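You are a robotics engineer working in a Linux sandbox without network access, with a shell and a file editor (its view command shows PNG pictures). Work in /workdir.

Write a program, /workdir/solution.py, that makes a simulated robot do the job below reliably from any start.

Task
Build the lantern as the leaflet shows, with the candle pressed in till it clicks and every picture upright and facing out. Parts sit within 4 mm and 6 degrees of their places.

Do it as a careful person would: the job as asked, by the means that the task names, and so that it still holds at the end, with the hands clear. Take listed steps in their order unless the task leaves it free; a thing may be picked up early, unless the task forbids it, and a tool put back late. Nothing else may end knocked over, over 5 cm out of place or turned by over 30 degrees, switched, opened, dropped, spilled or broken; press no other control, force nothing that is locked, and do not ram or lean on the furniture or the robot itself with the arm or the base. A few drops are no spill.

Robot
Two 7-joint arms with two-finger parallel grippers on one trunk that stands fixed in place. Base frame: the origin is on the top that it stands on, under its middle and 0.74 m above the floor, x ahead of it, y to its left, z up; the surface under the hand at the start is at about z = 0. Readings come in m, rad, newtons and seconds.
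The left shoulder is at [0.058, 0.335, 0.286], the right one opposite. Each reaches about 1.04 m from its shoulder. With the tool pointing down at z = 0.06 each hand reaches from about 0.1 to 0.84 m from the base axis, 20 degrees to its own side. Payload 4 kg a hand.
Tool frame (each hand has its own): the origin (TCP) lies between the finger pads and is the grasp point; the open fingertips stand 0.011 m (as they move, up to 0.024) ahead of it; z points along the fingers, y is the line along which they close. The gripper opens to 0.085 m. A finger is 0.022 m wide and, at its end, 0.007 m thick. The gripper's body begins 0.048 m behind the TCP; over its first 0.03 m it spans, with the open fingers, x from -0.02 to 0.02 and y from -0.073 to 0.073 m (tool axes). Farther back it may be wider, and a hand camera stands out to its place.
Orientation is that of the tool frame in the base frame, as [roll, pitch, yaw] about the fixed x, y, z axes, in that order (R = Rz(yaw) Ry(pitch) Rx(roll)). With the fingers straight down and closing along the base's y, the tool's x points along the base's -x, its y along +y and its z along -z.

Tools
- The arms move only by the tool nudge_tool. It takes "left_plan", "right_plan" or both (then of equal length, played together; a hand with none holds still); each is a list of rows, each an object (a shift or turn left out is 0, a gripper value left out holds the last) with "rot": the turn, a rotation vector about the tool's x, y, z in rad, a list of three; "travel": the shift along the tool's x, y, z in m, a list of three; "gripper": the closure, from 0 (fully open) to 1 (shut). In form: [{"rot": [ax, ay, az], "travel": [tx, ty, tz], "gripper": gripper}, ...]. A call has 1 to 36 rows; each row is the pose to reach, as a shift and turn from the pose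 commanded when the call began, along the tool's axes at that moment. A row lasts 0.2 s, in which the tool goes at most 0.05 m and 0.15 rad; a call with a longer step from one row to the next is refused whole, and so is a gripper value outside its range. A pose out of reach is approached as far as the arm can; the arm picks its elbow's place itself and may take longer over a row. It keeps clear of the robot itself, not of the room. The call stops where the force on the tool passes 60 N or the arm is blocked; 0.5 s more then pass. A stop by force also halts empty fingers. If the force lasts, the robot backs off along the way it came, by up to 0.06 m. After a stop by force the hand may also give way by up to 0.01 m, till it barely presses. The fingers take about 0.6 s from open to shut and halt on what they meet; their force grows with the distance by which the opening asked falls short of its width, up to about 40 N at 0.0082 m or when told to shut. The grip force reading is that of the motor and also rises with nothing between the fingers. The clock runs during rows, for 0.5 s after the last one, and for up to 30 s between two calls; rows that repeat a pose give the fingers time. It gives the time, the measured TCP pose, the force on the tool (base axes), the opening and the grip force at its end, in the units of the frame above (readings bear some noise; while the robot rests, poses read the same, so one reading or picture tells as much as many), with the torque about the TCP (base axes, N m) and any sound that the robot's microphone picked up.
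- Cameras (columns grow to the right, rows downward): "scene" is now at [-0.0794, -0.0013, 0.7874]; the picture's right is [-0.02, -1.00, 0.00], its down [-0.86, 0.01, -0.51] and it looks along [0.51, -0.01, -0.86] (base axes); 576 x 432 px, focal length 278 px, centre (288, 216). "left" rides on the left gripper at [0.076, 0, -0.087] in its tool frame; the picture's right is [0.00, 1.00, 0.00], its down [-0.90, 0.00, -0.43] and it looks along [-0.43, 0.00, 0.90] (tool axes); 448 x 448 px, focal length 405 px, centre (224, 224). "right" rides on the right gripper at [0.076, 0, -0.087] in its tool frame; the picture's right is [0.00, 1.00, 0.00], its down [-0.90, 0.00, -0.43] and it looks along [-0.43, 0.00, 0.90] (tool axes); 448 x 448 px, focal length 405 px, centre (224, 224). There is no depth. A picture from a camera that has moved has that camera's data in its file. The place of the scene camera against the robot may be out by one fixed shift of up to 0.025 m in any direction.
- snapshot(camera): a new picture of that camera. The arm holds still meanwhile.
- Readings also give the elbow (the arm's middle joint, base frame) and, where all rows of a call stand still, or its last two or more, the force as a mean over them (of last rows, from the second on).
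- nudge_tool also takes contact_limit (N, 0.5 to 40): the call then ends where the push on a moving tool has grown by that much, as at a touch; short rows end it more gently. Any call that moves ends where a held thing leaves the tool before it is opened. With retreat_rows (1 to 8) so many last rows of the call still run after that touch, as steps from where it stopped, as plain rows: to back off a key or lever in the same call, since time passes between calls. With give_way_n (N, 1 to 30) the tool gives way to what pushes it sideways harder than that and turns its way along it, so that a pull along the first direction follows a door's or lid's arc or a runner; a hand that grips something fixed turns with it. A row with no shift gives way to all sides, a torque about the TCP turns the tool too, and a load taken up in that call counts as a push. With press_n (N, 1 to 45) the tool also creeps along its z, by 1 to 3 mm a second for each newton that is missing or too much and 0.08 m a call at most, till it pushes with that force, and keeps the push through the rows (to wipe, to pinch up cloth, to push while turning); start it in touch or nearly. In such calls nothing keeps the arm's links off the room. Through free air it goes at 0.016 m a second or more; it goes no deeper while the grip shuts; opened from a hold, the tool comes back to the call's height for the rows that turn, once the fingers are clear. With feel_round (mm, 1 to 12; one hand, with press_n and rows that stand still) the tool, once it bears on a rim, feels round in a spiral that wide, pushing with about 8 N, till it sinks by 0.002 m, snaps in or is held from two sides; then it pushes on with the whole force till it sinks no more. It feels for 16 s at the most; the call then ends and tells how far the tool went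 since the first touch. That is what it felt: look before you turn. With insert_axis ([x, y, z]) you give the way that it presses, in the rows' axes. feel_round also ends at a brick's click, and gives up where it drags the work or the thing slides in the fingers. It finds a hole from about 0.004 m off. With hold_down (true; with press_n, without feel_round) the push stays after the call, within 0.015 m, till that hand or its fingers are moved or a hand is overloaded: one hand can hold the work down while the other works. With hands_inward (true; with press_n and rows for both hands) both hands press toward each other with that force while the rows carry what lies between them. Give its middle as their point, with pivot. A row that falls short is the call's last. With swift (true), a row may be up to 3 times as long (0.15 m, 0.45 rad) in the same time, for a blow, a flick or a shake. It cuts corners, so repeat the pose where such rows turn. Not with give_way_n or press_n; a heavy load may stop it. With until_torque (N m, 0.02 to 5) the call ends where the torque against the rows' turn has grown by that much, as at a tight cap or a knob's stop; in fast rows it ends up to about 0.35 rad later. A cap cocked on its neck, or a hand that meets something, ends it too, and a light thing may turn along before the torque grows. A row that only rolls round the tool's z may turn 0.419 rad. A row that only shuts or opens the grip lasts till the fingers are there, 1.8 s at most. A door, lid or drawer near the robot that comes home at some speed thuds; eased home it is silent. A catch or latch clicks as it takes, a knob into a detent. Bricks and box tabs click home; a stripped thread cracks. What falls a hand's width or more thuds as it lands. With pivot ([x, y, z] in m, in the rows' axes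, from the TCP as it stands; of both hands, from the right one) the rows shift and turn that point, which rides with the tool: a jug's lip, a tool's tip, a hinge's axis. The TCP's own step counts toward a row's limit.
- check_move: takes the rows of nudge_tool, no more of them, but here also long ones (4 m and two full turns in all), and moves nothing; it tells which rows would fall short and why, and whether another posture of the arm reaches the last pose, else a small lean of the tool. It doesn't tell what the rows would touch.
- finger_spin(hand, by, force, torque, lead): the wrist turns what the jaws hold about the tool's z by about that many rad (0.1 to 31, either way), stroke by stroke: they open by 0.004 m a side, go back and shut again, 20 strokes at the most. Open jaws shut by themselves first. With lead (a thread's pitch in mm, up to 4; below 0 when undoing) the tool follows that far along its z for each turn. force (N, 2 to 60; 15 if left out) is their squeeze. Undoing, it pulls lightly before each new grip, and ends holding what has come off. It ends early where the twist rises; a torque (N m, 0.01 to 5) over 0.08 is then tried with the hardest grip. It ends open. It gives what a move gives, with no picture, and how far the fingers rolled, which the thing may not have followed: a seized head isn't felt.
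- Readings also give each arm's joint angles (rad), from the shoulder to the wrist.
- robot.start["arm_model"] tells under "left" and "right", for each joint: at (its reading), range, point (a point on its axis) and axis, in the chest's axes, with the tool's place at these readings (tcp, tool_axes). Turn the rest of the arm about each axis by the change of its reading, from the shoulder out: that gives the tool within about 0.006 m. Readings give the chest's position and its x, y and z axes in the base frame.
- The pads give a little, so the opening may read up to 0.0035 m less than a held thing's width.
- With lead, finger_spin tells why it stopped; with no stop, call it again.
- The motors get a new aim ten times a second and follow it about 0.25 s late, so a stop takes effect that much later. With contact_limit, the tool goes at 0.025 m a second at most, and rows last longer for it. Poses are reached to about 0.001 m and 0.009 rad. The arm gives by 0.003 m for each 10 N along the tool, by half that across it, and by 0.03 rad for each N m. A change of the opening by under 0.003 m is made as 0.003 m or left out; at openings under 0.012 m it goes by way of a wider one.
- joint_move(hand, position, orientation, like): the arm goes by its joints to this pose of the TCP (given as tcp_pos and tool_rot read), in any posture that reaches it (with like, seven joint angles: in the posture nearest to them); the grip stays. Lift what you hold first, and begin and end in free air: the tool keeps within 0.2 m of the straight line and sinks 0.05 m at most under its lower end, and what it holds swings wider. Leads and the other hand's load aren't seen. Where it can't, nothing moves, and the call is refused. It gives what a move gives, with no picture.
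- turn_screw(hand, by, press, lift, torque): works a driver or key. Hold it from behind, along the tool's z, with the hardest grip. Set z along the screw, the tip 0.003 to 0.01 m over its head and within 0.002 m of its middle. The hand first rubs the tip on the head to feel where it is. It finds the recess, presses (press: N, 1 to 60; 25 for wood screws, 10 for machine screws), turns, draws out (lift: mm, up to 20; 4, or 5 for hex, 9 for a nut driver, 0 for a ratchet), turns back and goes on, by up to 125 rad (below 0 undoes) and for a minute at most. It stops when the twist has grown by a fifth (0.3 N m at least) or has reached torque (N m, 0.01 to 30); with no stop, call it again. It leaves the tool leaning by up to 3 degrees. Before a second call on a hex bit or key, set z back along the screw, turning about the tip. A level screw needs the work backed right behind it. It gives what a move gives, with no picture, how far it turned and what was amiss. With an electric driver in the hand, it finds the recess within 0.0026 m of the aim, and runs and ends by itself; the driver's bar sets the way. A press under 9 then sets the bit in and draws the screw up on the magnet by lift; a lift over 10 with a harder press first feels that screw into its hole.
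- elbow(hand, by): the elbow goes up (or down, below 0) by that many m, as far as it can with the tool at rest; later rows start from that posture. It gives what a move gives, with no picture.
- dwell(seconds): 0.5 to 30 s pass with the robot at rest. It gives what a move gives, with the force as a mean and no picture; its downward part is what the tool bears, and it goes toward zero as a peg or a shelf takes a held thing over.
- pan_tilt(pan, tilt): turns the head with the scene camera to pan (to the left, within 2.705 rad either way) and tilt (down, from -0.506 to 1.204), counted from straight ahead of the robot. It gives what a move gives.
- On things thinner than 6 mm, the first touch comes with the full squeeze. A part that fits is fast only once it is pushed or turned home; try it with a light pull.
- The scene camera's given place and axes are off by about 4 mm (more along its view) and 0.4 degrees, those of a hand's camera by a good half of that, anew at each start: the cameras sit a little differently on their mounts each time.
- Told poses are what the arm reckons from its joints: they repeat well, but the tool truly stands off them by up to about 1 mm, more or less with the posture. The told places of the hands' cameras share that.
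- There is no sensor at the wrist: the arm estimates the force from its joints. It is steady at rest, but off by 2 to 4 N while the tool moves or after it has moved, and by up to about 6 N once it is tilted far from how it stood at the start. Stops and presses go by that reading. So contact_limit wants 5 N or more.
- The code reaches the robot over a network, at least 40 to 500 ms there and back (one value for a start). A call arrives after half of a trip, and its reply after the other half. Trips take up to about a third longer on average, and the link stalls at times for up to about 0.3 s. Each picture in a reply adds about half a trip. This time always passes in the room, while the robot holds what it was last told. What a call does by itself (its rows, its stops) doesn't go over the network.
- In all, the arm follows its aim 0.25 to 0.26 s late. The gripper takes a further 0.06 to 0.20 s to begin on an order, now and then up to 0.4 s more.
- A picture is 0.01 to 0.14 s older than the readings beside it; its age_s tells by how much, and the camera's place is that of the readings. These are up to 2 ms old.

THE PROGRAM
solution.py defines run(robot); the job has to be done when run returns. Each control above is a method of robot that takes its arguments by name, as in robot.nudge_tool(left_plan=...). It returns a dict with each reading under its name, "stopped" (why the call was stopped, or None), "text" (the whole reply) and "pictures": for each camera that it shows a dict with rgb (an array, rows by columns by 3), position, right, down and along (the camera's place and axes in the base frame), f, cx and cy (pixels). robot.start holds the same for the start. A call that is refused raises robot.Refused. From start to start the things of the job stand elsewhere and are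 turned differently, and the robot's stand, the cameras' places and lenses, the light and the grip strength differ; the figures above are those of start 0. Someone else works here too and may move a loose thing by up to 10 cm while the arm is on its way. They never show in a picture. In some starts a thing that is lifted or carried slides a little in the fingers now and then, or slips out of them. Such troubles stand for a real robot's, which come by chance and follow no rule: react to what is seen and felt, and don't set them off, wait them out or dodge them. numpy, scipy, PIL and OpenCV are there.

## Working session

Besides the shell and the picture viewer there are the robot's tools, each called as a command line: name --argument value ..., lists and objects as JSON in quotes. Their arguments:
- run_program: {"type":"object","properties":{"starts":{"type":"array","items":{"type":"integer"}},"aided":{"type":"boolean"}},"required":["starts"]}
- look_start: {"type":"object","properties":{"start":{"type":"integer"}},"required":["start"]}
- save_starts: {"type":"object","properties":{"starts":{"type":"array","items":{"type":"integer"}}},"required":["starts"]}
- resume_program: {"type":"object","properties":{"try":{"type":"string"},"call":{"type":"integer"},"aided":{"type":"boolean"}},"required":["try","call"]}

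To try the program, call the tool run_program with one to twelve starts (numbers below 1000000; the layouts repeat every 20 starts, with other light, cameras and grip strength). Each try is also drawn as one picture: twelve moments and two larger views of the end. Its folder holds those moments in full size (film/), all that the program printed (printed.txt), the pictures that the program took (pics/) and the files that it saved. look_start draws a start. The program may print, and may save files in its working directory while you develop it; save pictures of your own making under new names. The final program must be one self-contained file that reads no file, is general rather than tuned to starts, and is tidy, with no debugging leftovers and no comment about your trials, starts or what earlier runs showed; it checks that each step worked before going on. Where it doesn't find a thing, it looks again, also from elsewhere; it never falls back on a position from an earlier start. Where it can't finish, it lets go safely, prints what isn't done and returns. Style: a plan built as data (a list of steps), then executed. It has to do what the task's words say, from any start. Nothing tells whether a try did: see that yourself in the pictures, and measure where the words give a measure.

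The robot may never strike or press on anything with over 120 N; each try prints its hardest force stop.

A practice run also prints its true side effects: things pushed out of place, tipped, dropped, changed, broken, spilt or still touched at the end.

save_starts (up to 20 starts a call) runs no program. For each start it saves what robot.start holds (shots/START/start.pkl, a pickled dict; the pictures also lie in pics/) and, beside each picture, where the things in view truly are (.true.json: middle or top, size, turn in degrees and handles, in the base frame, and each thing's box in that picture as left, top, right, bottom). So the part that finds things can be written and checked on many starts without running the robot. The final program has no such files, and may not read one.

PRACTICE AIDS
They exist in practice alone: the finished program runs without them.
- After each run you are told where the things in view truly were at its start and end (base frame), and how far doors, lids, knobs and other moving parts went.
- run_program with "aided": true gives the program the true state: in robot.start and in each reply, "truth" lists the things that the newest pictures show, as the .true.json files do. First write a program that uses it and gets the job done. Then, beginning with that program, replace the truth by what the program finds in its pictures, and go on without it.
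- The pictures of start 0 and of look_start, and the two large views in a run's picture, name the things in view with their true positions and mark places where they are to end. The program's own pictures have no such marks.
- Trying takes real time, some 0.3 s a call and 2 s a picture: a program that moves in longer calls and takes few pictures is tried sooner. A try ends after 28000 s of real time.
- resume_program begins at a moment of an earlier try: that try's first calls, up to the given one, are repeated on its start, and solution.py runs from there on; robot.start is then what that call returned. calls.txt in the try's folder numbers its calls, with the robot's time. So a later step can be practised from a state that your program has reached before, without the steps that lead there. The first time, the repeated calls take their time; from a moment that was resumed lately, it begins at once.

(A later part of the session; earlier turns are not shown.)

View /workdir/tmp/z.png

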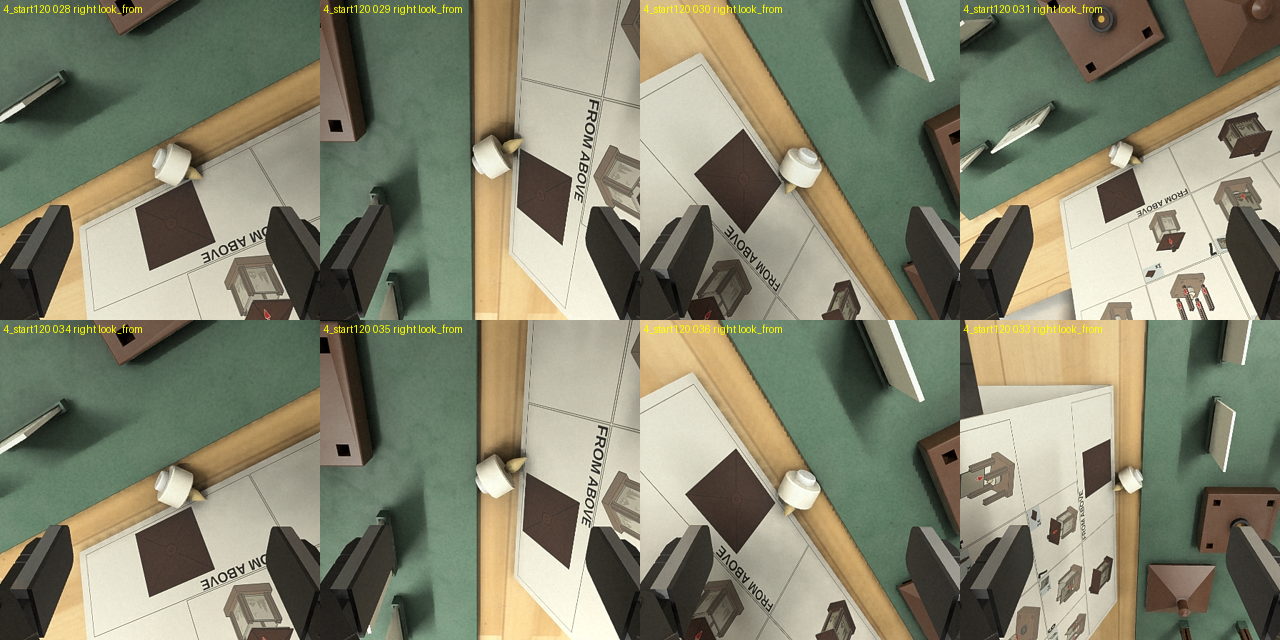

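```bash
cd /workdir && ls && cat mk.sh && wc -l src/*.py && sed -n 1,400p src/e_job.py
```

```text
__pycache__
dev
mk.sh
pics
runs
shots
solution.py
src
start0
tmp
#!/bin/sh
cd /workdir; cat src/[a-e]_*.py "$@" > solution.py; python -m py_compile solution.py && wc -l solution.py
  191 src/a_geom.py
  170 src/b_models.py
  247 src/c_vision.py
  250 src/d_arm.py
  769 src/e_job.py
 1627 total


# ---------------------------------------------------------------- the job

@dataclass(eq=False)
class Part(Thing):
    """A part of the kit, as far as it is known."""
    kind: Kind = None
    lost: bool = False
    oriented: bool = True       # false for a panel whose picture has not been seen
    tries: tuple = ()           # the arms and tool poses with which it has been reached for
    strokes: tuple = ()         # the ways in which it has been pushed or dragged


@dataclass
class Step:
    """Set a part of a kind into its seat, which is given in the frame of the lantern's base."""
    name: str
    kind: str
    seat: np.ndarray


@dataclass
class Choice:
    """Which arm takes a part by which grip, and the seat turned to suit it; none if it is to be passed on."""
    arm: Arm
    grip: Grip
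    seat: np.ndarray


def corner(x, y):
    return shift(x * HOLE * MM, y * HOLE * MM, 0.008)


def wall(facing):
    return turn(z=facing) @ shift(HOLE * MM, 0, 0.026)


PLAN = [
    Step("candle", "candle", shift(z=0.027)),
    Step("front right post", "post", corner(-1, -1)),
    Step("back right post", "post", corner(1, -1)),
    Step("front left post", "post", corner(-1, 1)),
    Step("back left post", "post", corner(1, 1)),
    Step("back panel", "panel", wall(0)),
    Step("left panel", "panel", wall(PI / 2)),
    Step("right panel", "panel", wall(-PI / 2)),
    Step("front panel", "panel", wall(PI)),
    Step("roof", "roof", shift(z=0.108)),
]

ATTEMPTS = 12
HOVER = 0.028
APPROACH = 0.055
WRIST = np.array([0.0, 0.0, -0.31])
GOOD_FIT, SURE_FIT = 0.4, 0.5
TRIAL_OFFSETS = [(0, 0), (0, 0), (1.5, 0), (-1.5, 0), (0, 1.5), (0, -1.5)]
PASSING_COST = 6


def level(T, period):
    """A standing thing's pose, flat on the board and turned as little as its symmetry allows."""
    return shift(T[0, 3], T[1, 3], BOARD_TOP) @ turn(z=wrap(np.arctan2(T[1, 0], T[0, 0]), period))


def likenesses(kind, standing):
    """Changes of pose that a part's outline hardly shows."""
    about = shift(*kind.shape.middle)
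    spins = [turn(z=a) for a in np.arange(4) * PI / 8] if kind.name == "post" else [np.eye(4)]
    tip = {"post": PI, "candle": PI, "panel": PI / 2}.get(kind.name)
    tips = [np.eye(4)] + ([about @ turn(x=tip) @ inv(about)] if tip and not standing else [])
    return [a @ b for a in tips for b in spins]


def refine(kind, guess, views, others, standing):
    """The share of its edges found and the pose of a part, fitted from a guess."""
    tilt = 0.03 if kind.name == "panel" else 0.003
    spread = [0.004, 0.004, 1e-5, tilt, tilt, 0.1] if standing else [0.004] * 3 + [0.1] * 3
    fits = []
    for pose in (guess @ likeness for likeness in likenesses(kind, standing)):
        for reaches in ((6, 4, 3), (3, 2)):
            hiding = others + ([Thing(kind.holder, pose)] if standing and kind.holder else [])
            frame = pose if standing else pose @ shift(*kind.shape.middle)
            move, share = fit([Thing(kind.shape, pose)], views, hiding, frame, spread, reaches)
            pose = move @ pose
        fits.append((share, pose))
    return max(fits, key=first)


def best_fit(shape, guesses, views, others, spread, reaches):
    """The share of edges found and the pose of the shape's best fit from any of the guessed poses."""
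    fits = []
    for guess in guesses:
        thing = Thing(shape, guess)
        move, share = fit([thing], views, others, shift(*thing.middle), spread, reaches)
        fits.append((share, move @ guess))
    return max(fits, key=first)


def polish(kind, pose, views, others):
    """The share of edges found and the pose of a part, after trying nearby and alike poses till none fits better."""
    changes = [shift(*size * way) for size in (0.004, -0.004) for way in np.eye(3)]
    changes += [likeness @ shift(z=z) for likeness in likenesses(kind, False) for z in (0, 0.015, -0.015)]
    share, last = 0.0, -1.0
    while share > last + 0.01:
        last, guesses = share, [pose @ change for change in changes]
        share, pose = best_fit(kind.shape, guesses, views, others, [0.003] * 3 + [0.05] * 3, (6, 4, 3, 2, 2))
    return share, pose


def recognise(kind, views, others, spots, standing, count=1, least=GOOD_FIT):
    """Up to count poses of parts of that kind near the spots, the best fitting first."""
    def near(T, poses):
        return [P for P in poses if norm(apply(T, kind.shape.middle) - apply(P, kind.shape.middle)) < 0.03]

    tried, fits, poses = [], [], []
    for guess in search(kind, views, others, spots, standing) if views else []:
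        rivals, marks = near(guess, tried), apply(guess, kind.shape.skin)
        if (len(tried) < count + 5 and len(rivals) < 4
                and not near(guess, [pose for share, pose in fits if share > (0.6 if standing else 0.8)])
                and all(kind.shape.distance(apply(inv(T), marks)).max() > 0.004 for T in rivals)):
            tried.append(guess)
            fits.append(refine(kind, guess, views, others, standing))
    for share, pose in sorted(fits, key=first, reverse=True):
        if share > least and not near(pose, poses):
            poses.append(pose)
    return poses[:count]


def leaves_room(giving, width, grip, margin):
    """Whether a hand at that pose on a part lets the other come in for a grip, and can then open and go."""
    leaving = [thing for wider, back in ((0, 0), (0.012, 0), (0.012, 0.03))
               for thing in hand(giving @ shift(z=-back), min(width + wider, 0.085))]
    return all(gap(hand(grip.pose @ shift(z=-back), grip.opening), leaving) > margin for back in (0, 0.03, APPROACH))


class Builder:
    """Knows where everything is, and carries out the steps."""

    def __init__(self, robot):
        self.link = Link(robot)
        self.arms = [Arm(self.link, "right"), Arm(self.link, "left")]
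        self.board = self.base = None
        self.fixtures, self.loose, self.built = [], [], []

    # ------------------------------------------------------------ what stands where

    def things(self, *without):
        every = [self.base, *self.built, *self.loose, *self.fixtures]
        return [t for t in every if t and t not in without and not getattr(t, "lost", False)]

    def other(self, arm):
        return self.arms[1 - self.arms.index(arm)]

    def arms_near(self, point):
        """The arms, the one on the point's side first."""
        return sorted(self.arms, key=lambda arm: -arm.side * (point[1] + 0.1))

    def make_way(self, arm):
        """Park the other arm, unless it holds something."""
        if not self.other(arm).held:
            self.other(arm).park()

    def scenery(self, arm, *without):
        """What may hide a part from this arm's camera."""
        return self.things(*without) + self.other(arm).hand

    def obstacles(self, arm, *without):
        """What this arm has to keep away from, but for the ground."""
        parked = Thing(PARKED_ARM, self.other(arm).home)
        return self.things(*without) + [TRUNK, parked, Thing(LEAFLET_ZONE, self.board.pose), *arm.walls]

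    def note_board(self, pose):
        self.board = Thing(BOARD, pose)
        for arm in self.arms:
            arm.walls = [Thing(WALL_ZONE, pose)]

    def look_round(self, point, distance, count=3, arm=None):
        """Pictures of a point from several sides, by the given arm or else the better placed one."""
        arms = [arm] if arm else self.arms_near(point)
        options = [(a, a.vantages(point, distance, count, self.obstacles(a))) for a in arms]
        arm, poses = max(options, key=lambda option: len(option[1]))
        self.make_way(arm)
        return arm.look_from(poses)

    def look_at_faces(self, panel):
        """Pictures of both faces of a panel, each from well in front of it, by whichever free hand gets there."""
        likes = [DOWN] + [turn(z=angle) @ turn(y=tilt) @ DOWN for angle in TWELFTHS for tilt in (0.35, 0.7)]
        poses = [T for like in likes for T in viewpoints(panel.middle, 0.27, like) if T[2, :3] @ GAZE < -0.6]
        arms = [arm for arm in self.arms_near(panel.middle) if not arm.held]
        busy = [thing for arm in self.arms if arm.held for thing in arm.hand]
        views = []
        for normal in (panel.pose[:3, 0], -panel.pose[:3, 0]):
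            poses.sort(key=lambda T: abs(0.6 + normal @ T[:3, :3] @ GAZE) + 0.3 * lean(T))
            for T, arm in itertools.product(poses, arms):
                if arm.can_look(T, self.obstacles(arm) + busy):
                    self.make_way(arm)
                    views += arm.look_from([T])
                    break
        return views

    def spots(self, centre, radius, depth=0.0, margin=0.0):
        """Points round a centre that lie over the board, or within a margin of it but short of the leaflet."""
        spots = grid(centre, radius, depth)
        x, y, z = apply(inv(self.board.pose), spots).T
        return spots[(x > -0.14 - margin) & (x < min(0.14 + margin, 0.18)) & (np.abs(y) < 0.37 + margin) & (z > 0)]

    def find_board(self):
        """The kit board and the likely places of the lantern's base, from the head camera."""
        for pan, tilt in ((0.0, 1.05), (0.4, 0.95), (-0.4, 0.95), (0.0, 0.75)):
            self.link.call("pan_tilt", pan=pan, tilt=tilt)
            view = View(self.link.call("snapshot", camera="scene")["pictures"]["scene"])
            green = cv2.morphologyEx(np.uint8(view.colours["green"]), cv2.MORPH_OPEN, np.ones((3, 3)))
            for outline in cv2.findContours(green, cv2.RETR_EXTERNAL, cv2.CHAIN_APPROX_NONE)[0]:
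                rim = np.float32(view.ground(outline[:, 0], BOARD_TOP)[:, :2])
                centre, (length, width), angle = cv2.minAreaRect(rim)
                if abs(min(length, width) - 0.30) < 0.06 and abs(max(length, width) - 0.76) < 0.12:
                    yaw = wrap(np.radians(angle) + PI / 2 * (length > width), PI)
                    self.note_board(shift(*centre) @ turn(z=yaw))
                    guesses = search(KINDS["base"], [view], [], self.spots(self.board.middle, 0.4), True)
                    return [T[:3, 3] for T in guesses] + [self.board.middle]
        raise Stuck("the kit board is not in sight")

    def find_base(self, guesses):
        """Look at the likely places till the base is there."""
        seen = []
        for guess in guesses:
            if all(norm(guess - place) > 0.06 for place in seen):
                seen.append(guess)
                for view in self.look_round(guess, 0.32, 2, self.arms[0]):
                    for pose in recognise(KINDS["base"], [view], [], self.spots(guess, 0.12), True, 2, 0.3):
                        if shows_holes(pose, view):
                            return Thing(BASE, level(pose, PI / 2), "brown")
        raise Mishap("the lantern's base is not in sight")

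    def calibrate(self, arm):
        """Find how a hand camera sits on its mount, from pictures of the base. Gives those of the kit."""
        near = self.look_round(apply(self.base.pose, np.array([0, 0, 0.026])), 0.24, 4, arm)
        far = self.look_round(apply(self.board.pose, np.array([0, 0.2 * arm.side, 0.03])), 0.45, 3, arm)
        frame = self.base.pose

        def to_camera(x, view):
            return inv(view.told @ twist(x[:6])) @ frame @ twist(x[6:]) @ inv(frame)

        spread = [0.003] * 3 + [0.005] * 3 + [0.01, 0.01, 0.0002, 0.0005, 0.0005, 0.05]
        x, share = adjust([self.base], near + far, [], to_camera, spread, (16, 10, 6, 4, 3, 2, 2))
        if share < 0.6 or len(near) < 3:
            raise Mishap("the base was not where it had been")
        arm.mount, self.base.pose = twist(x[:6]), level(frame @ twist(x[6:]), PI / 2)
        return far

    def find_parts(self, kind, views):
        """Take down the parts of a kind that stand on the board and are not known yet."""
        missing = kind.count - sum(part.kind is kind for part in self.loose)
        spots = self.spots(self.board.middle, 0.4)
        for pose in recognise(kind, views, self.things(), spots, True, missing, 0.5) if missing else []:
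            if Thing(kind.shape, pose).gap(self.things()) > 0:
                self.fixtures += [Thing(kind.holder, level(pose, 2 * PI))] if kind.holder else []
                self.loose.append(Part(kind.shape, pose, kind.colour, kind))
                self.note(self.loose[-1], pose, views)

    def survey(self):
        """Find the board, the base and every part."""
        for arm in self.arms:
            arm.park()
        self.base, self.fixtures, self.loose = None, [], []
        self.base = self.find_base(self.find_board())
        views = [view for arm in self.arms for view in self.calibrate(arm)]
        spread = [0.02, 0.02, 0.0005, 0.001, 0.001, 0.03]
        move, share = fit([self.board], views, [], self.board.pose, spread, (40, 20, 10, 5, 3))
        if share > GOOD_FIT:
            self.note_board(move @ self.board.pose)
        kinds = list(KINDS.values())[1:]
        for y in (None, 0.25, -0.25, 0.0):
            if len(self.loose) < len(PLAN):
                views = views if y is None else self.look_round(apply(self.board.pose, np.array([0, y, 0.03])), 0.4, 4)
                for kind in kinds:
                    self.find_parts(kind, views)
        for kind in kinds:
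            missing = kind.count - sum(part.kind is kind for part in self.loose)
            self.loose += [Part(kind.shape, self.board.pose, kind.colour, kind, lost=True) for _ in range(missing)]
        return True

    def note(self, part, pose, views):
        """Take down a part's pose; for a panel, also which way its picture stands."""
        if part.kind.name == "panel":
            upright = read_picture(pose, views, self.things(part))
            part.oriented = upright is not None
            pose = upright if part.oriented else pose
        if part.kind.name == "candle":
            lying = abs(pose[2, 2]) < 0.95
            pose = pose @ turn(z=np.arctan2(pose[2, 1], pose[2, 0]) if lying else np.arctan2(pose[0, 1], pose[0, 0]))
        part.pose, part.lost = pose, False

    def find_again(self, part):
        """Look for a part round its last known place, then all over the table."""
        sweep = [apply(self.board.pose, np.array([x, y, 0])) for x in (0, -0.15) for y in (0, -0.3, 0.3)]
        for place in [part.middle * [1, 1, 0], *sweep]:
            views = self.look_round(place + [0, 0, 0.02], 0.45)
            self.follow_base(views)
            others = self.things(part)
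            for margin in (0.02, 0.3):
                spots = self.spots(place + [0, 0, 0.079], 0.25, 0.075, margin)
                for guess in recognise(part.kind, views, others, spots, False, 2, 0.3):
                    middle = apply(guess, part.shape.middle)
                    close = self.look_round(middle, 0.28)
                    poses = [guess, *recognise(part.kind, close, others, grid(middle, 0.03, 0.03), False, 1, 0.2)]
                    share, pose = max((polish(part.kind, pose, close, others) for pose in poses), key=first)
                    if share > 0.55 and abs(Thing(part.shape, pose).gap([*others, self.board, GROUND])) < 0.008:
                        return self.note(part, pose, close + views)
        raise Mishap(f"the {part.kind.name} is nowhere in sight")

    def follow_base(self, views, *hiding):
        """Measure the base, with all that is built on it, anew. Tells whether the pictures show it."""
        lantern = [self.base, *self.built]
        others = self.things(*lantern, *hiding) + list(hiding)
        frame = level(self.base.pose, 2 * PI)
        move, share = fit(lantern, views, others, frame, [0.002, 0.002, 0.0003, 0.001, 0.001, 0.015], (8, 5, 3, 2, 2))
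        glimpse = len(views) == 1 and any(thing.shape is ROOF for thing in hiding)
        if share > SURE_FIT and norm((move @ frame - frame)[:3, 3]) > (0.003 if glimpse else 0.0):
            self.move_lantern(level(move @ frame, 2 * PI))
        return share > SURE_FIT

    def find_lantern(self, arm):
        """Look for the base with this arm, when it is no longer where it stood."""
        old = self.base.pose
        others = self.things(self.base, *self.built)
        for place in (self.base.middle, *(apply(self.board.pose, np.array([0, y, 0.02])) for y in (-0.2, 0.2))):
            self.other(arm).park()
            views = self.look_round(place, 0.42, 3, arm)
            for pose in recognise(KINDS["base"], views, others, self.spots(place, 0.2), True, 2, 0.3):
                self.move_lantern(old @ level(inv(old) @ pose, PI / 2) @ shift(z=-BOARD_TOP))
                if self.follow_base(views):
                    return arm.park()
            self.move_lantern(old)
        raise Mishap("the lantern's base is no longer in sight")

    def move_lantern(self, pose):
        move = pose @ inv(self.base.pose)
        for thing in (self.base, *self.built):
            thing.pose = move @ thing.pose

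    # ------------------------------------------------------------ choosing how to take a part

    def is_clear(self, arm, part, tool, opening, margin):
        """Whether the hand has room at a pose; its fingertips may just bear on the ground, if both do alike."""
        (tips, palm), ground, obstacles = hand(tool, opening), [self.board, GROUND], self.obstacles(arm, part)
        return (tips.gap(ground) > (-2.2 if abs(tool[2, 1]) < 0.1 else 0.5) * MM
                and tips.gap(obstacles) > margin and palm.gap(obstacles + ground) > margin)

    def can_take(self, arm, part, grip, tight):
        """Whether an arm can get a grip on a part and lift it, with room to spare unless it may be tight."""
        tool, margin, lift = part.pose @ grip.pose, (0.7 if tight else 4) * MM, 0.22 if tight else 0.28
        way = [tool @ shift(z=-back) for back in (0, 0.015, 0.035, APPROACH, 2 * APPROACH)]
        high = [raised(way[-1], TRAVEL), raised(tool, lift)]
        return (all(self.is_clear(arm, part, T, grip.opening, margin) for T in way + high)
                and self.is_clear(arm, part, tool, grip.width, 0.0)
                and gap(hand(tool, grip.opening), [part]) > 0.5 * MM
                and arm.reaches(tool, way[-1], *high))

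    def seating(self, arm, part, step, grip):
        """The step's seat, turned so that an arm can set the part in from a grip, or None."""
        def cost(seat):
            tool = self.base.pose @ seat @ grip.pose
            return 0.2 * abs(arm.swing(tool)[1]) - 10 * tool[:3, 0] @ (self.base.middle - tool[:3, 3])

        for seat in sorted((step.seat @ turn(z=angle) for angle in part.kind.turns), key=cost):
            tool = self.base.pose @ shift(z=max(0.0, -part.kind.depth)) @ seat @ grip.pose
            if self.is_clear(arm, part, tool, grip.opening, 2.5 * MM) and arm.reaches(tool, raised(tool, TRAVEL)):
                return seat
        return None

    def offers(self, giver, giving, taking):
        """Poses in the air for a part that two tools hold at these poses, so that each leans to its own side."""
        half = np.arccos(np.clip(giving[:3, 2] @ taking[:3, 2], -1, 1)) / 2
        aim = np.array([0, -giver.side * np.sin(half), -np.cos(half)])
        R = Rotation.align_vectors([aim, aim * [1, -1, 1], [0, 0, 1]],
                                   [giving[:3, 2], taking[:3, 2], giving[:3, 0]], [1, 1, 0.01])[0]
        sides = sorted(self.base.middle[1] + np.array([-0.14, 0.14]), key=lambda y: abs(y + 0.07))
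        for point in [(0.38, sides[0], 0.22), (0.40, -0.05, 0.28), (0.42, sides[1], 0.22)]:
            for yaw, pitch in itertools.product((0, 0.35, -0.35), repeat=2):
                yield shift(*point) @ turn(z=yaw) @ turn(y=pitch) @ turn(*R.as_rotvec()) @ shift(*-giving[:3, 3])

    def meeting(self, giver, part, step, giving, width):
        """Where an arm with its tool at that pose on a part can offer it, and how the other takes it; or None."""
        taker = self.other(giver)
        tops = sorted((g for g in part.kind.grips if lean(g.pose) < 0.45), key=lambda g: g.cost + 3 * lean(g.pose))
        free = (grip for grip in tops[:150] if leaves_room(giving, width, grip, 4 * MM))
        for grip in itertools.islice(free, 4):
            seat = self.seating(taker, part, step, grip)
            for pose in self.offers(giver, giving, grip.pose) if seat is not None else ():
                if all(arm.reaches(T, T @ shift(z=-0.16), raised(T, TRAVEL))
                       and self.is_clear(arm, part, T, 0.085, 0.02)
                       for arm, T in ((giver, pose @ giving), (taker, pose @ grip.pose))):
                    return pose, Choice(taker, grip, seat)
        return None

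    def choose(self, part, step):
        """The easiest way to take a part, to set it in or to pass it on; or None."""
        options = []
```

```bash
cd /workdir && sed -n 400,769p src/e_job.py
```

```text
        options = []
        for arm, grip in itertools.product(self.arms, part.kind.grips):
            tool = part.pose @ grip.pose
            if lean(tool) < 1.1:
                alike = [norm(apply(T, WRIST) - apply(tool, WRIST)) < (0.08 if a is arm else 0.04)
                         and T[:3, 0] @ tool[:3, 0] > 0 for a, T in part.tries]
                cost = (grip.cost + 4 * lean(tool) + 0.1 * abs(arm.swing(tool)[1])
                        - 5 * arm.side * (tool[1, 3] + 0.05) + 3 * sum(alike))
                for tight in (False, True):
                    options.append((cost + 2 * tight + PASSING_COST, arm, grip, tight, False))
                    if part.oriented and lean(grip.pose) < 1.0:
                        options.append((cost + 2 * tight + 4 * lean(grip.pose), arm, grip, tight, True))
        takes = lru_cache(maxsize=None)(lambda arm, grip, tight: self.can_take(arm, part, grip, tight))
        passes = lru_cache(maxsize=None)(lambda arm, grip: self.meeting(arm, part, step, grip.pose, grip.width))
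        for _, arm, grip, tight, direct in sorted(options, key=first):
            if takes(arm, grip, tight):
                seat = self.seating(arm, part, step, grip) if direct else None
                if seat is not None if direct else passes(arm, grip):
                    return Choice(arm, grip, seat)
        return None

    # ------------------------------------------------------------ handling a part

    def take(self, part, arm, grip):
        """Look at a part from close by, and close the fingers on it."""
        giver = self.other(arm)
        self.make_way(arm)
        above = part.pose @ grip.pose @ shift(z=-APPROACH)
        arm.jump(above @ shift(z=-APPROACH))
        arm.set_opening(grip.opening)
        arm.glide(above @ shift(z=-APPROACH))
        arm.glide(above)
        view, spread = arm.look(), [0.0015, 0.0015, 0.0005, 0.005, 0.005, 0.02]
        guesses = [shift(*aside * above[:3, 1]) @ part.pose for aside in (0, 0.003, -0.003)]
        share, pose = max((best_fit(part.shape, guesses, [view], self.scenery(arm, part), spread, reaches)
                           for reaches in ((6, 4, 3, 2), (14, 9, 5, 3, 2))), key=first)
        if share < GOOD_FIT:
            part.lost = not giver.held
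            raise Mishap(f"the {part.kind.name} is not where it was")
        part.pose = pose
        tool = part.pose @ grip.pose
        arm.glide(tool @ shift(z=-0.03))
        arm.feel(0.03 * tool[:3, 2], 10)
        if norm(arm.tool[:3, 3] - tool[:3, 3]) < 0.004:
            arm.set_opening(grip.squeeze)
        if not grip.holds(arm.opening):
            arm.set_opening(grip.opening)
            arm.glide(arm.aim @ shift(z=-APPROACH))
            part.lost = not giver.held
            raise Mishap(f"the fingers missed the {part.kind.name}")
        off = inv(arm.tool) @ tool
        arm.grasp = shift(off[0, 3], 0, off[2, 3]) @ turn(y=rotvec(off)[1]) @ inv(grip.pose)
        arm.held, arm.grip = part, grip
        arm.pickup = arm.aim if part.pose[2, 2] > 0.99 and not giver.held else None

    def measure_grasp(self, arm, view):
        """Measure how the held part sits in the fingers, where it may have slid or turned.

        The hand's camera sees a panel only edge-on, so room is left for a panel to have slid instead.
        """
        part, tool = arm.held, arm.tool
        if part.kind.name == "panel":
            return
        others, results = self.scenery(arm, part), []
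        for slide in np.array([0, 3, 6, 9, 12, 16, 20, 24, -3, -6, -10]) * MM:
            guess = Thing(part.shape, shift(z=-slide) @ tool @ arm.grasp)
            move, share = fit([guess], [view], others, tool, [0.0005, 0.0003, 0.002, 0.005, 0.005, 0.01], (5, 3, 2))
            results.append((share - abs(slide), move @ guess.pose))
        if max(results, key=first)[0] < 0.6:
            guesses = [shift(z=-slide) @ tool @ turn(*angles) @ arm.grasp
                       for slide in (0, 0.02) for angles in itertools.product((0, 0.22, -0.22), repeat=3)]
            share, pose = best_fit(part.shape, guesses, [view], others, [0.003] * 3 + [0.1] * 3, (20, 14, 9, 5, 3, 2))
            results += [(share - 0.15, pose)] * (share > 0.6)
        share, pose = max(results, key=first)
        if share > 0.3:
            part.pose, arm.grasp = pose, inv(tool) @ pose

    def low_way(self, arm, pose):
        """The ends of the lowest straight way on which the held part gets safely over a pose, or None."""
        part, goal = arm.held, pose @ inv(arm.grasp)
        obstacles = self.obstacles(arm, part) + [self.board]
        for height in np.arange(goal[2, 3], 0.32, 0.01):
            start, end = raised(arm.aim, height), raised(goal, height)
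            way = [start, *arm.route(start, end, 0.02)]
            if all(gap([Thing(part.shape, T @ arm.grasp), *hand(T, arm.opening)], obstacles) > HOVER - 0.002
                   for T in way) and arm.reaches(*way):
                return start, end
        return None

    def carry(self, arm, pose):
        """Lift the held part, see how it sits in the fingers, and bring it over a pose."""
        way = self.low_way(arm, pose)
        if way:
            arm.glide(way[0])
        self.measure_grasp(arm, arm.look())
        way = self.low_way(arm, pose)
        if not way:
            return arm.jump(pose @ inv(arm.grasp))
        if norm((way[0] - arm.aim)[:3, 3]) > 0.003:
            arm.glide(way[0])
        return arm.glide(way[1])

    def pass_over(self, part, step, giver):
        """Hold the part out, and let the other hand look at it and take it by its top."""
        taker = self.other(giver)
        for _ in range(3):
            taker.park()
            meeting = self.meeting(giver, part, step, inv(giver.grasp), giver.opening)
            if not meeting:
                break
            pose, choice = meeting
            giver.jump(pose @ inv(giver.grasp))
            giver.glide(pose @ inv(giver.grasp))
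            self.inspect_offer(giver, pose @ choice.grip.pose)
            if (part.oriented and norm(rotvec(inv(pose) @ part.pose)) < 0.3
                    and self.can_take(taker, part, choice.grip, True)
                    and leaves_room(inv(giver.grasp), giver.opening, choice.grip, 0.5 * MM)):
                self.take(part, taker, choice.grip)
                giver.held = None
                giver.set_opening(giver.opening + 0.012)
                giver.glide(giver.aim @ shift(z=-0.12))
                giver.park()
                return choice
        raise Mishap(f"the hands could not pass the {part.kind.name} over")

    def inspect_offer(self, giver, like):
        """Measure how a held part sits in the fingers, with the other hand's camera pointing like that."""
        part, taker = giver.held, self.other(giver)
        views = taker.look_from(taker.vantages(part.middle, 0.25, 4, self.obstacles(taker) + giver.hand, like))
        share, seen = polish(part.kind, part.pose, views, giver.hand)
        if share < 0.55:
            for pose in recognise(part.kind, views, giver.hand, grid(part.middle, 0.04, 0.04), False, 1, share):
                share, seen = polish(part.kind, pose, views, giver.hand)
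        if share < GOOD_FIT:
            raise Mishap(f"the {part.kind.name} could not be made out in the {giver.name} hand")
        if part.kind.name == "panel" and not (part.oriented and norm(rotvec(inv(seen) @ part.pose)) < 0.5):
            upright = read_picture(seen, views + self.look_at_faces(Thing(PANEL, seen)), giver.hand)
            part.oriented = upright is not None
            seen = upright if part.oriented else seen
        part.pose, giver.grasp = seen, inv(giver.tool) @ seen

    def strokes(self, part):
        """Untried ways to get a part into the open with shut fingertips: tool pose, way and whether they press."""
        def room(way):
            gaps = np.array([Thing(part.shape, shift(*s * way) @ part.pose).gap(others) for s in (0.2, 0.4, 0.7, 1)])
            return np.minimum(gaps, 5 * gaps).clip(max=0.03).sum()

        others = self.obstacles(self.arms_near(part.middle)[0], part)
        skin = part.skin
        flat = part.kind.name == "panel" and abs(part.pose[2, 0]) > 0.97
        ways = sorted((0.06 * turn(z=angle)[:3, 0] for angle in TWELFTHS), key=room, reverse=True)
        for way, press in itertools.product(ways[:8], (flat, not flat)):
            if any(press == pressed and norm(way - went) < 0.035 for went, pressed in part.strokes[-3:]):
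                continue
            if press:
                spots = [(part.middle + point) / 2 for point in (part.middle, *skin[::len(skin) // 5])]
            else:
                ahead, aside = (skin - part.middle) @ way, np.cross(skin - part.middle, way)[:, 2]
                rears = [skin[np.argmin(ahead + 2 * np.abs(aside - lane * norm(way)))] for lane in (0, 0.012, -0.012)]
                spots = [(x, y, max(z - lower, skin[:, 2].min() + MM))
                         for x, y, z in rears for lower in (0.015, 0.009, 0.004)]
            back, margin = (shift(z=0.002), 0.0) if press else (shift(*-way / 20), 0.002)
            for spot, tilt, angle in itertools.product(spots, (0, 0.35), TWELFTHS):
                tool = shift(*spot) @ turn(z=angle) @ DOWN @ turn(y=tilt) @ shift(z=-fingertip(0))
                while gap([fingers(shift(z=z) @ tool, 0) for z in (0, 0.02)], [part]) < margin:
                    tool = back @ tool
                yield tool, way, press

    def dislodge(self, part):
        """Push or drag a part that no hand can get at into the open."""
        for tool, way, press in self.strokes(part):
            poses = [shift(*s * way) @ T for T in (tool, raised(tool, TRAVEL)) for s in (0, 0.5, 1)]
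            poses.append(shift(z=0.04) @ tool)
            for arm in self.arms_near(part.middle):
                if all(self.is_clear(arm, part, T, 0, 2 * MM) for T in poses) and arm.reaches(*poses):
                    part.strokes += ((way, press),)
                    self.make_way(arm)
                    return arm.stroke(tool, way, press)

    def fetch(self, part, step):
        """Get a part into a hand, in a grip from which it can be set in."""
        if not part.oriented and abs(part.pose[2, 0]) < 0.9:
            self.note(part, part.pose, self.look_at_faces(part))
        choice = self.choose(part, step)
        if not choice:
            part.lost = True
            self.dislodge(part)
            raise Mishap(f"no hand could get at the {part.kind.name}")
        part.tries += ((choice.arm, part.pose @ choice.grip.pose),)
        self.take(part, choice.arm, choice.grip)
        choice.arm.draw_out()
        return self.pass_over(part, step, choice.arm) if choice.seat is None else choice

    def take_aim(self, arm):
        """Measure the held part and the base in one picture."""
        view = arm.look()
        self.measure_grasp(arm, view)
        return self.follow_base([view], arm.held)

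    def set_in(self, part, arm, seat):
        """Carry the held part to its seat and push it in."""
        kind, self.link.clicked = part.kind, False

        def hovering():
            return self.base.pose @ shift(z=kind.lead + HOVER) @ seat

        def height():
            return (part.pose - self.base.pose @ seat)[2, 3]

        self.carry(arm, hovering())
        if not self.take_aim(arm):
            arm.park()
            self.find_lantern(self.other(arm))
            self.carry(arm, hovering())
            self.take_aim(arm)
        for offset in TRIAL_OFFSETS:
            arm.glide(hovering() @ inv(arm.grasp), step=0.02)
            self.take_aim(arm)
            arm.glide(shift(*np.multiply(offset, MM), -0.004) @ hovering() @ inv(arm.grasp))
            arm.feel([0, 0, -height() - kind.depth], kind.push)
            if height() > max(0.0, -kind.depth) + 0.002:
                self.measure_grasp(arm, arm.look())
            if height() < 0.45 * kind.lead or (kind.name == "candle" and self.link.clicked):
                return
            arm.slide([0, 0, kind.lead + HOVER - height()], step=0.01)
        raise Mishap(f"the {kind.name} would not go in")

    def height_over_seat(self, part, seat, views):
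        """How high the pictures show a part over its seat, or None if they don't show it there."""
        self.follow_base(views, part)
        frame, results = self.base.pose @ seat, []
        play = 0.002 if part.kind.name == "roof" else 0.0004
        for height in np.arange(0, min(part.kind.lead + 0.002, 0.04), 0.003):
            guess = Thing(part.shape, shift(z=height) @ frame)
            move, share = fit([guess], views, self.things(part), guess.pose, [play, play, 0.002, 0.01, 0.01, 0.02])
            results.append((share - min(15 * height, 0.1), move @ guess.pose))
        share, pose = max(results, key=first)
        off = inv(frame) @ pose
        return off[2, 3] if share > GOOD_FIT and norm(off[:2, 3]) < 0.003 and norm(rotvec(off)) < 0.05 else None

    def is_framed(self, part, seat, views):
        """Whether a panel shows its picture upright to the outside, between posts that stand straight."""
        pose = self.base.pose @ seat
        seen = read_picture(pose, views, self.things(part), 0.42)
        others = self.things(part) + [Thing(PANEL, pose)]
        for post in [t for t in self.built if t.shape is POST and norm((t.pose - pose)[:2, 3]) < 0.05]:
            move, share = fit([post], views, [t for t in others if t is not post], post.pose,
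                              [0.0005] * 3 + [0.03] * 3, (10, 7, 5, 3, 2))
            if share < 0.5 or norm(rotvec(move)[:2]) > 0.045:
                return False
        return seen is not None and np.allclose(seen, pose)

    def press(self, part, seat):
        """Press a part home with the fingertips."""
        opening = 0.016 if part.kind.name == "candle" else 0.0
        crown = self.base.pose @ seat @ shift(z=part.kind.crown + fingertip(opening))
        for arm, angle in itertools.product(self.arms, QUARTERS):
            tool = crown @ turn(z=angle) @ DOWN
            if arm.reaches(tool, raised(tool, TRAVEL)) and self.is_clear(arm, part, tool, opening, 2 * MM):
                self.other(arm).park()
                arm.jump(tool)
                arm.set_opening(opening)
                arm.glide(shift(z=0.05) @ tool)
                arm.feel([0, 0, -0.065], part.kind.push + 8)
                return arm.rise()

    def sits(self, part, seat, views):
        """Whether the pictures show a part home in its seat; the candle must have clicked."""
        height = self.height_over_seat(part, seat, views)
        return (height is not None and height < 0.002
                and (part.kind.name != "candle" or self.link.clicked)
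                and (part.kind.name != "panel" or self.is_framed(part, seat, views)))

    def secure(self, part, seat):
        """Look at a seat from all round and, if the part stands high in it, press it home. Tells whether it sits."""
        middle = apply(self.base.pose @ seat, part.shape.middle)
        views = self.look_round(middle, 0.3, 4)
        if self.sits(part, seat, views):
            return True
        height = self.height_over_seat(part, seat, views)
        if height is None or (height < 0.002 and part.kind.name != "candle"):
            return False
        self.press(part, seat)
        return self.sits(part, seat, self.look_round(middle, 0.3, 4))

    def put_down(self, arm):
        """Return the held part to where it stood, or else lay it on a free part of the board."""
        part, others = arm.held, self.obstacles(arm, arm.held)
        tool = turn(z=heading(arm.aim)) @ DOWN
        height = BOARD_TOP - apply(tool @ arm.grasp, part.shape.skin)[:, 2].min()
        places = [shift(x, y, height) @ tool for x, y, _ in self.spots(self.board.middle, 0.4)[::37]]
        places.sort(key=lambda T: -Thing(part.shape, T @ arm.grasp).gap(others))
        for place in [arm.pickup] * (arm.pickup is not None) + places:
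            if arm.reaches(place, raised(place, TRAVEL)):
                arm.jump(place)
                arm.glide(shift(z=0.1) @ place)
                arm.feel([0, 0, -0.1], 8)
                part.lost = True
                return arm.let_go()

    def clear_hands(self):
        """Put down whatever is held, and lift both hands."""
        for arm in sorted(self.arms, key=lambda a: a.held is not None):
            try:
                if arm.held:
                    self.other(arm).park()
                    self.put_down(arm)
                arm.rise()
            except Mishap as mishap:
                print(f"While clearing the hands, {mishap}.")

    # ------------------------------------------------------------ the steps

    def place(self, part, step):
        """One go at a step. Tells whether the part sits."""
        if any(arm.held for arm in self.arms):
            raise Mishap("a hand is not free")
        if part.lost and part.tries and norm((part.pose - self.base.pose @ step.seat)[:2, 3]) < 0.02:
            if self.secure(part, step.seat):
                return True
        if part.lost:
            self.find_again(part)
        choice = self.fetch(part, step)
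        arm = choice.arm
        self.set_in(part, arm, choice.seat)
        arm.let_go()
        aside = shift(*0.07 * (self.base.pose @ step.seat)[:3, 0] * (part.kind.name == "panel")) @ arm.aim
        if arm.reaches(aside):
            arm.glide(aside)
        part.lost = True
        return self.sits(part, choice.seat, [arm.look()]) or self.secure(part, choice.seat)

    def perform(self, step):
        part = min((p for p in self.loose if p.kind.name == step.kind),
                   key=lambda p: (p.lost, norm(p.middle - self.base.middle)))
        if self.persist(step.name, lambda: self.place(part, step)):
            self.loose.remove(part)
            self.built.append(Thing(part.shape, self.base.pose @ step.seat, part.colour))

    def persist(self, name, action):
        """Repeat an action till it works, clearing up after each mishap."""
        for _ in range(ATTEMPTS):
            try:
                if action():
                    return True
                print(f"{name}: it does not sit as it should.")
            except Mishap as mishap:
                print(f"{name}: {mishap}.")
            self.clear_hands()
        raise Stuck(f"{name} failed {ATTEMPTS} times")


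def run(robot):
    builder, undone = Builder(robot), list(PLAN)
    try:
        builder.persist("survey", builder.survey)
        while undone:
            builder.perform(undone[0])
            undone.pop(0)
    except Stuck as reason:
        print(f"Stopped: {reason}. Not done: {', '.join(step.name for step in undone)}.")
        builder.clear_hands()
    else:
        print("The lantern is built.")
    for arm in builder.arms:
        try:
            if not arm.held:
                arm.park()
        except Mishap as mishap:
            print(f"While parking, {mishap}.")
```

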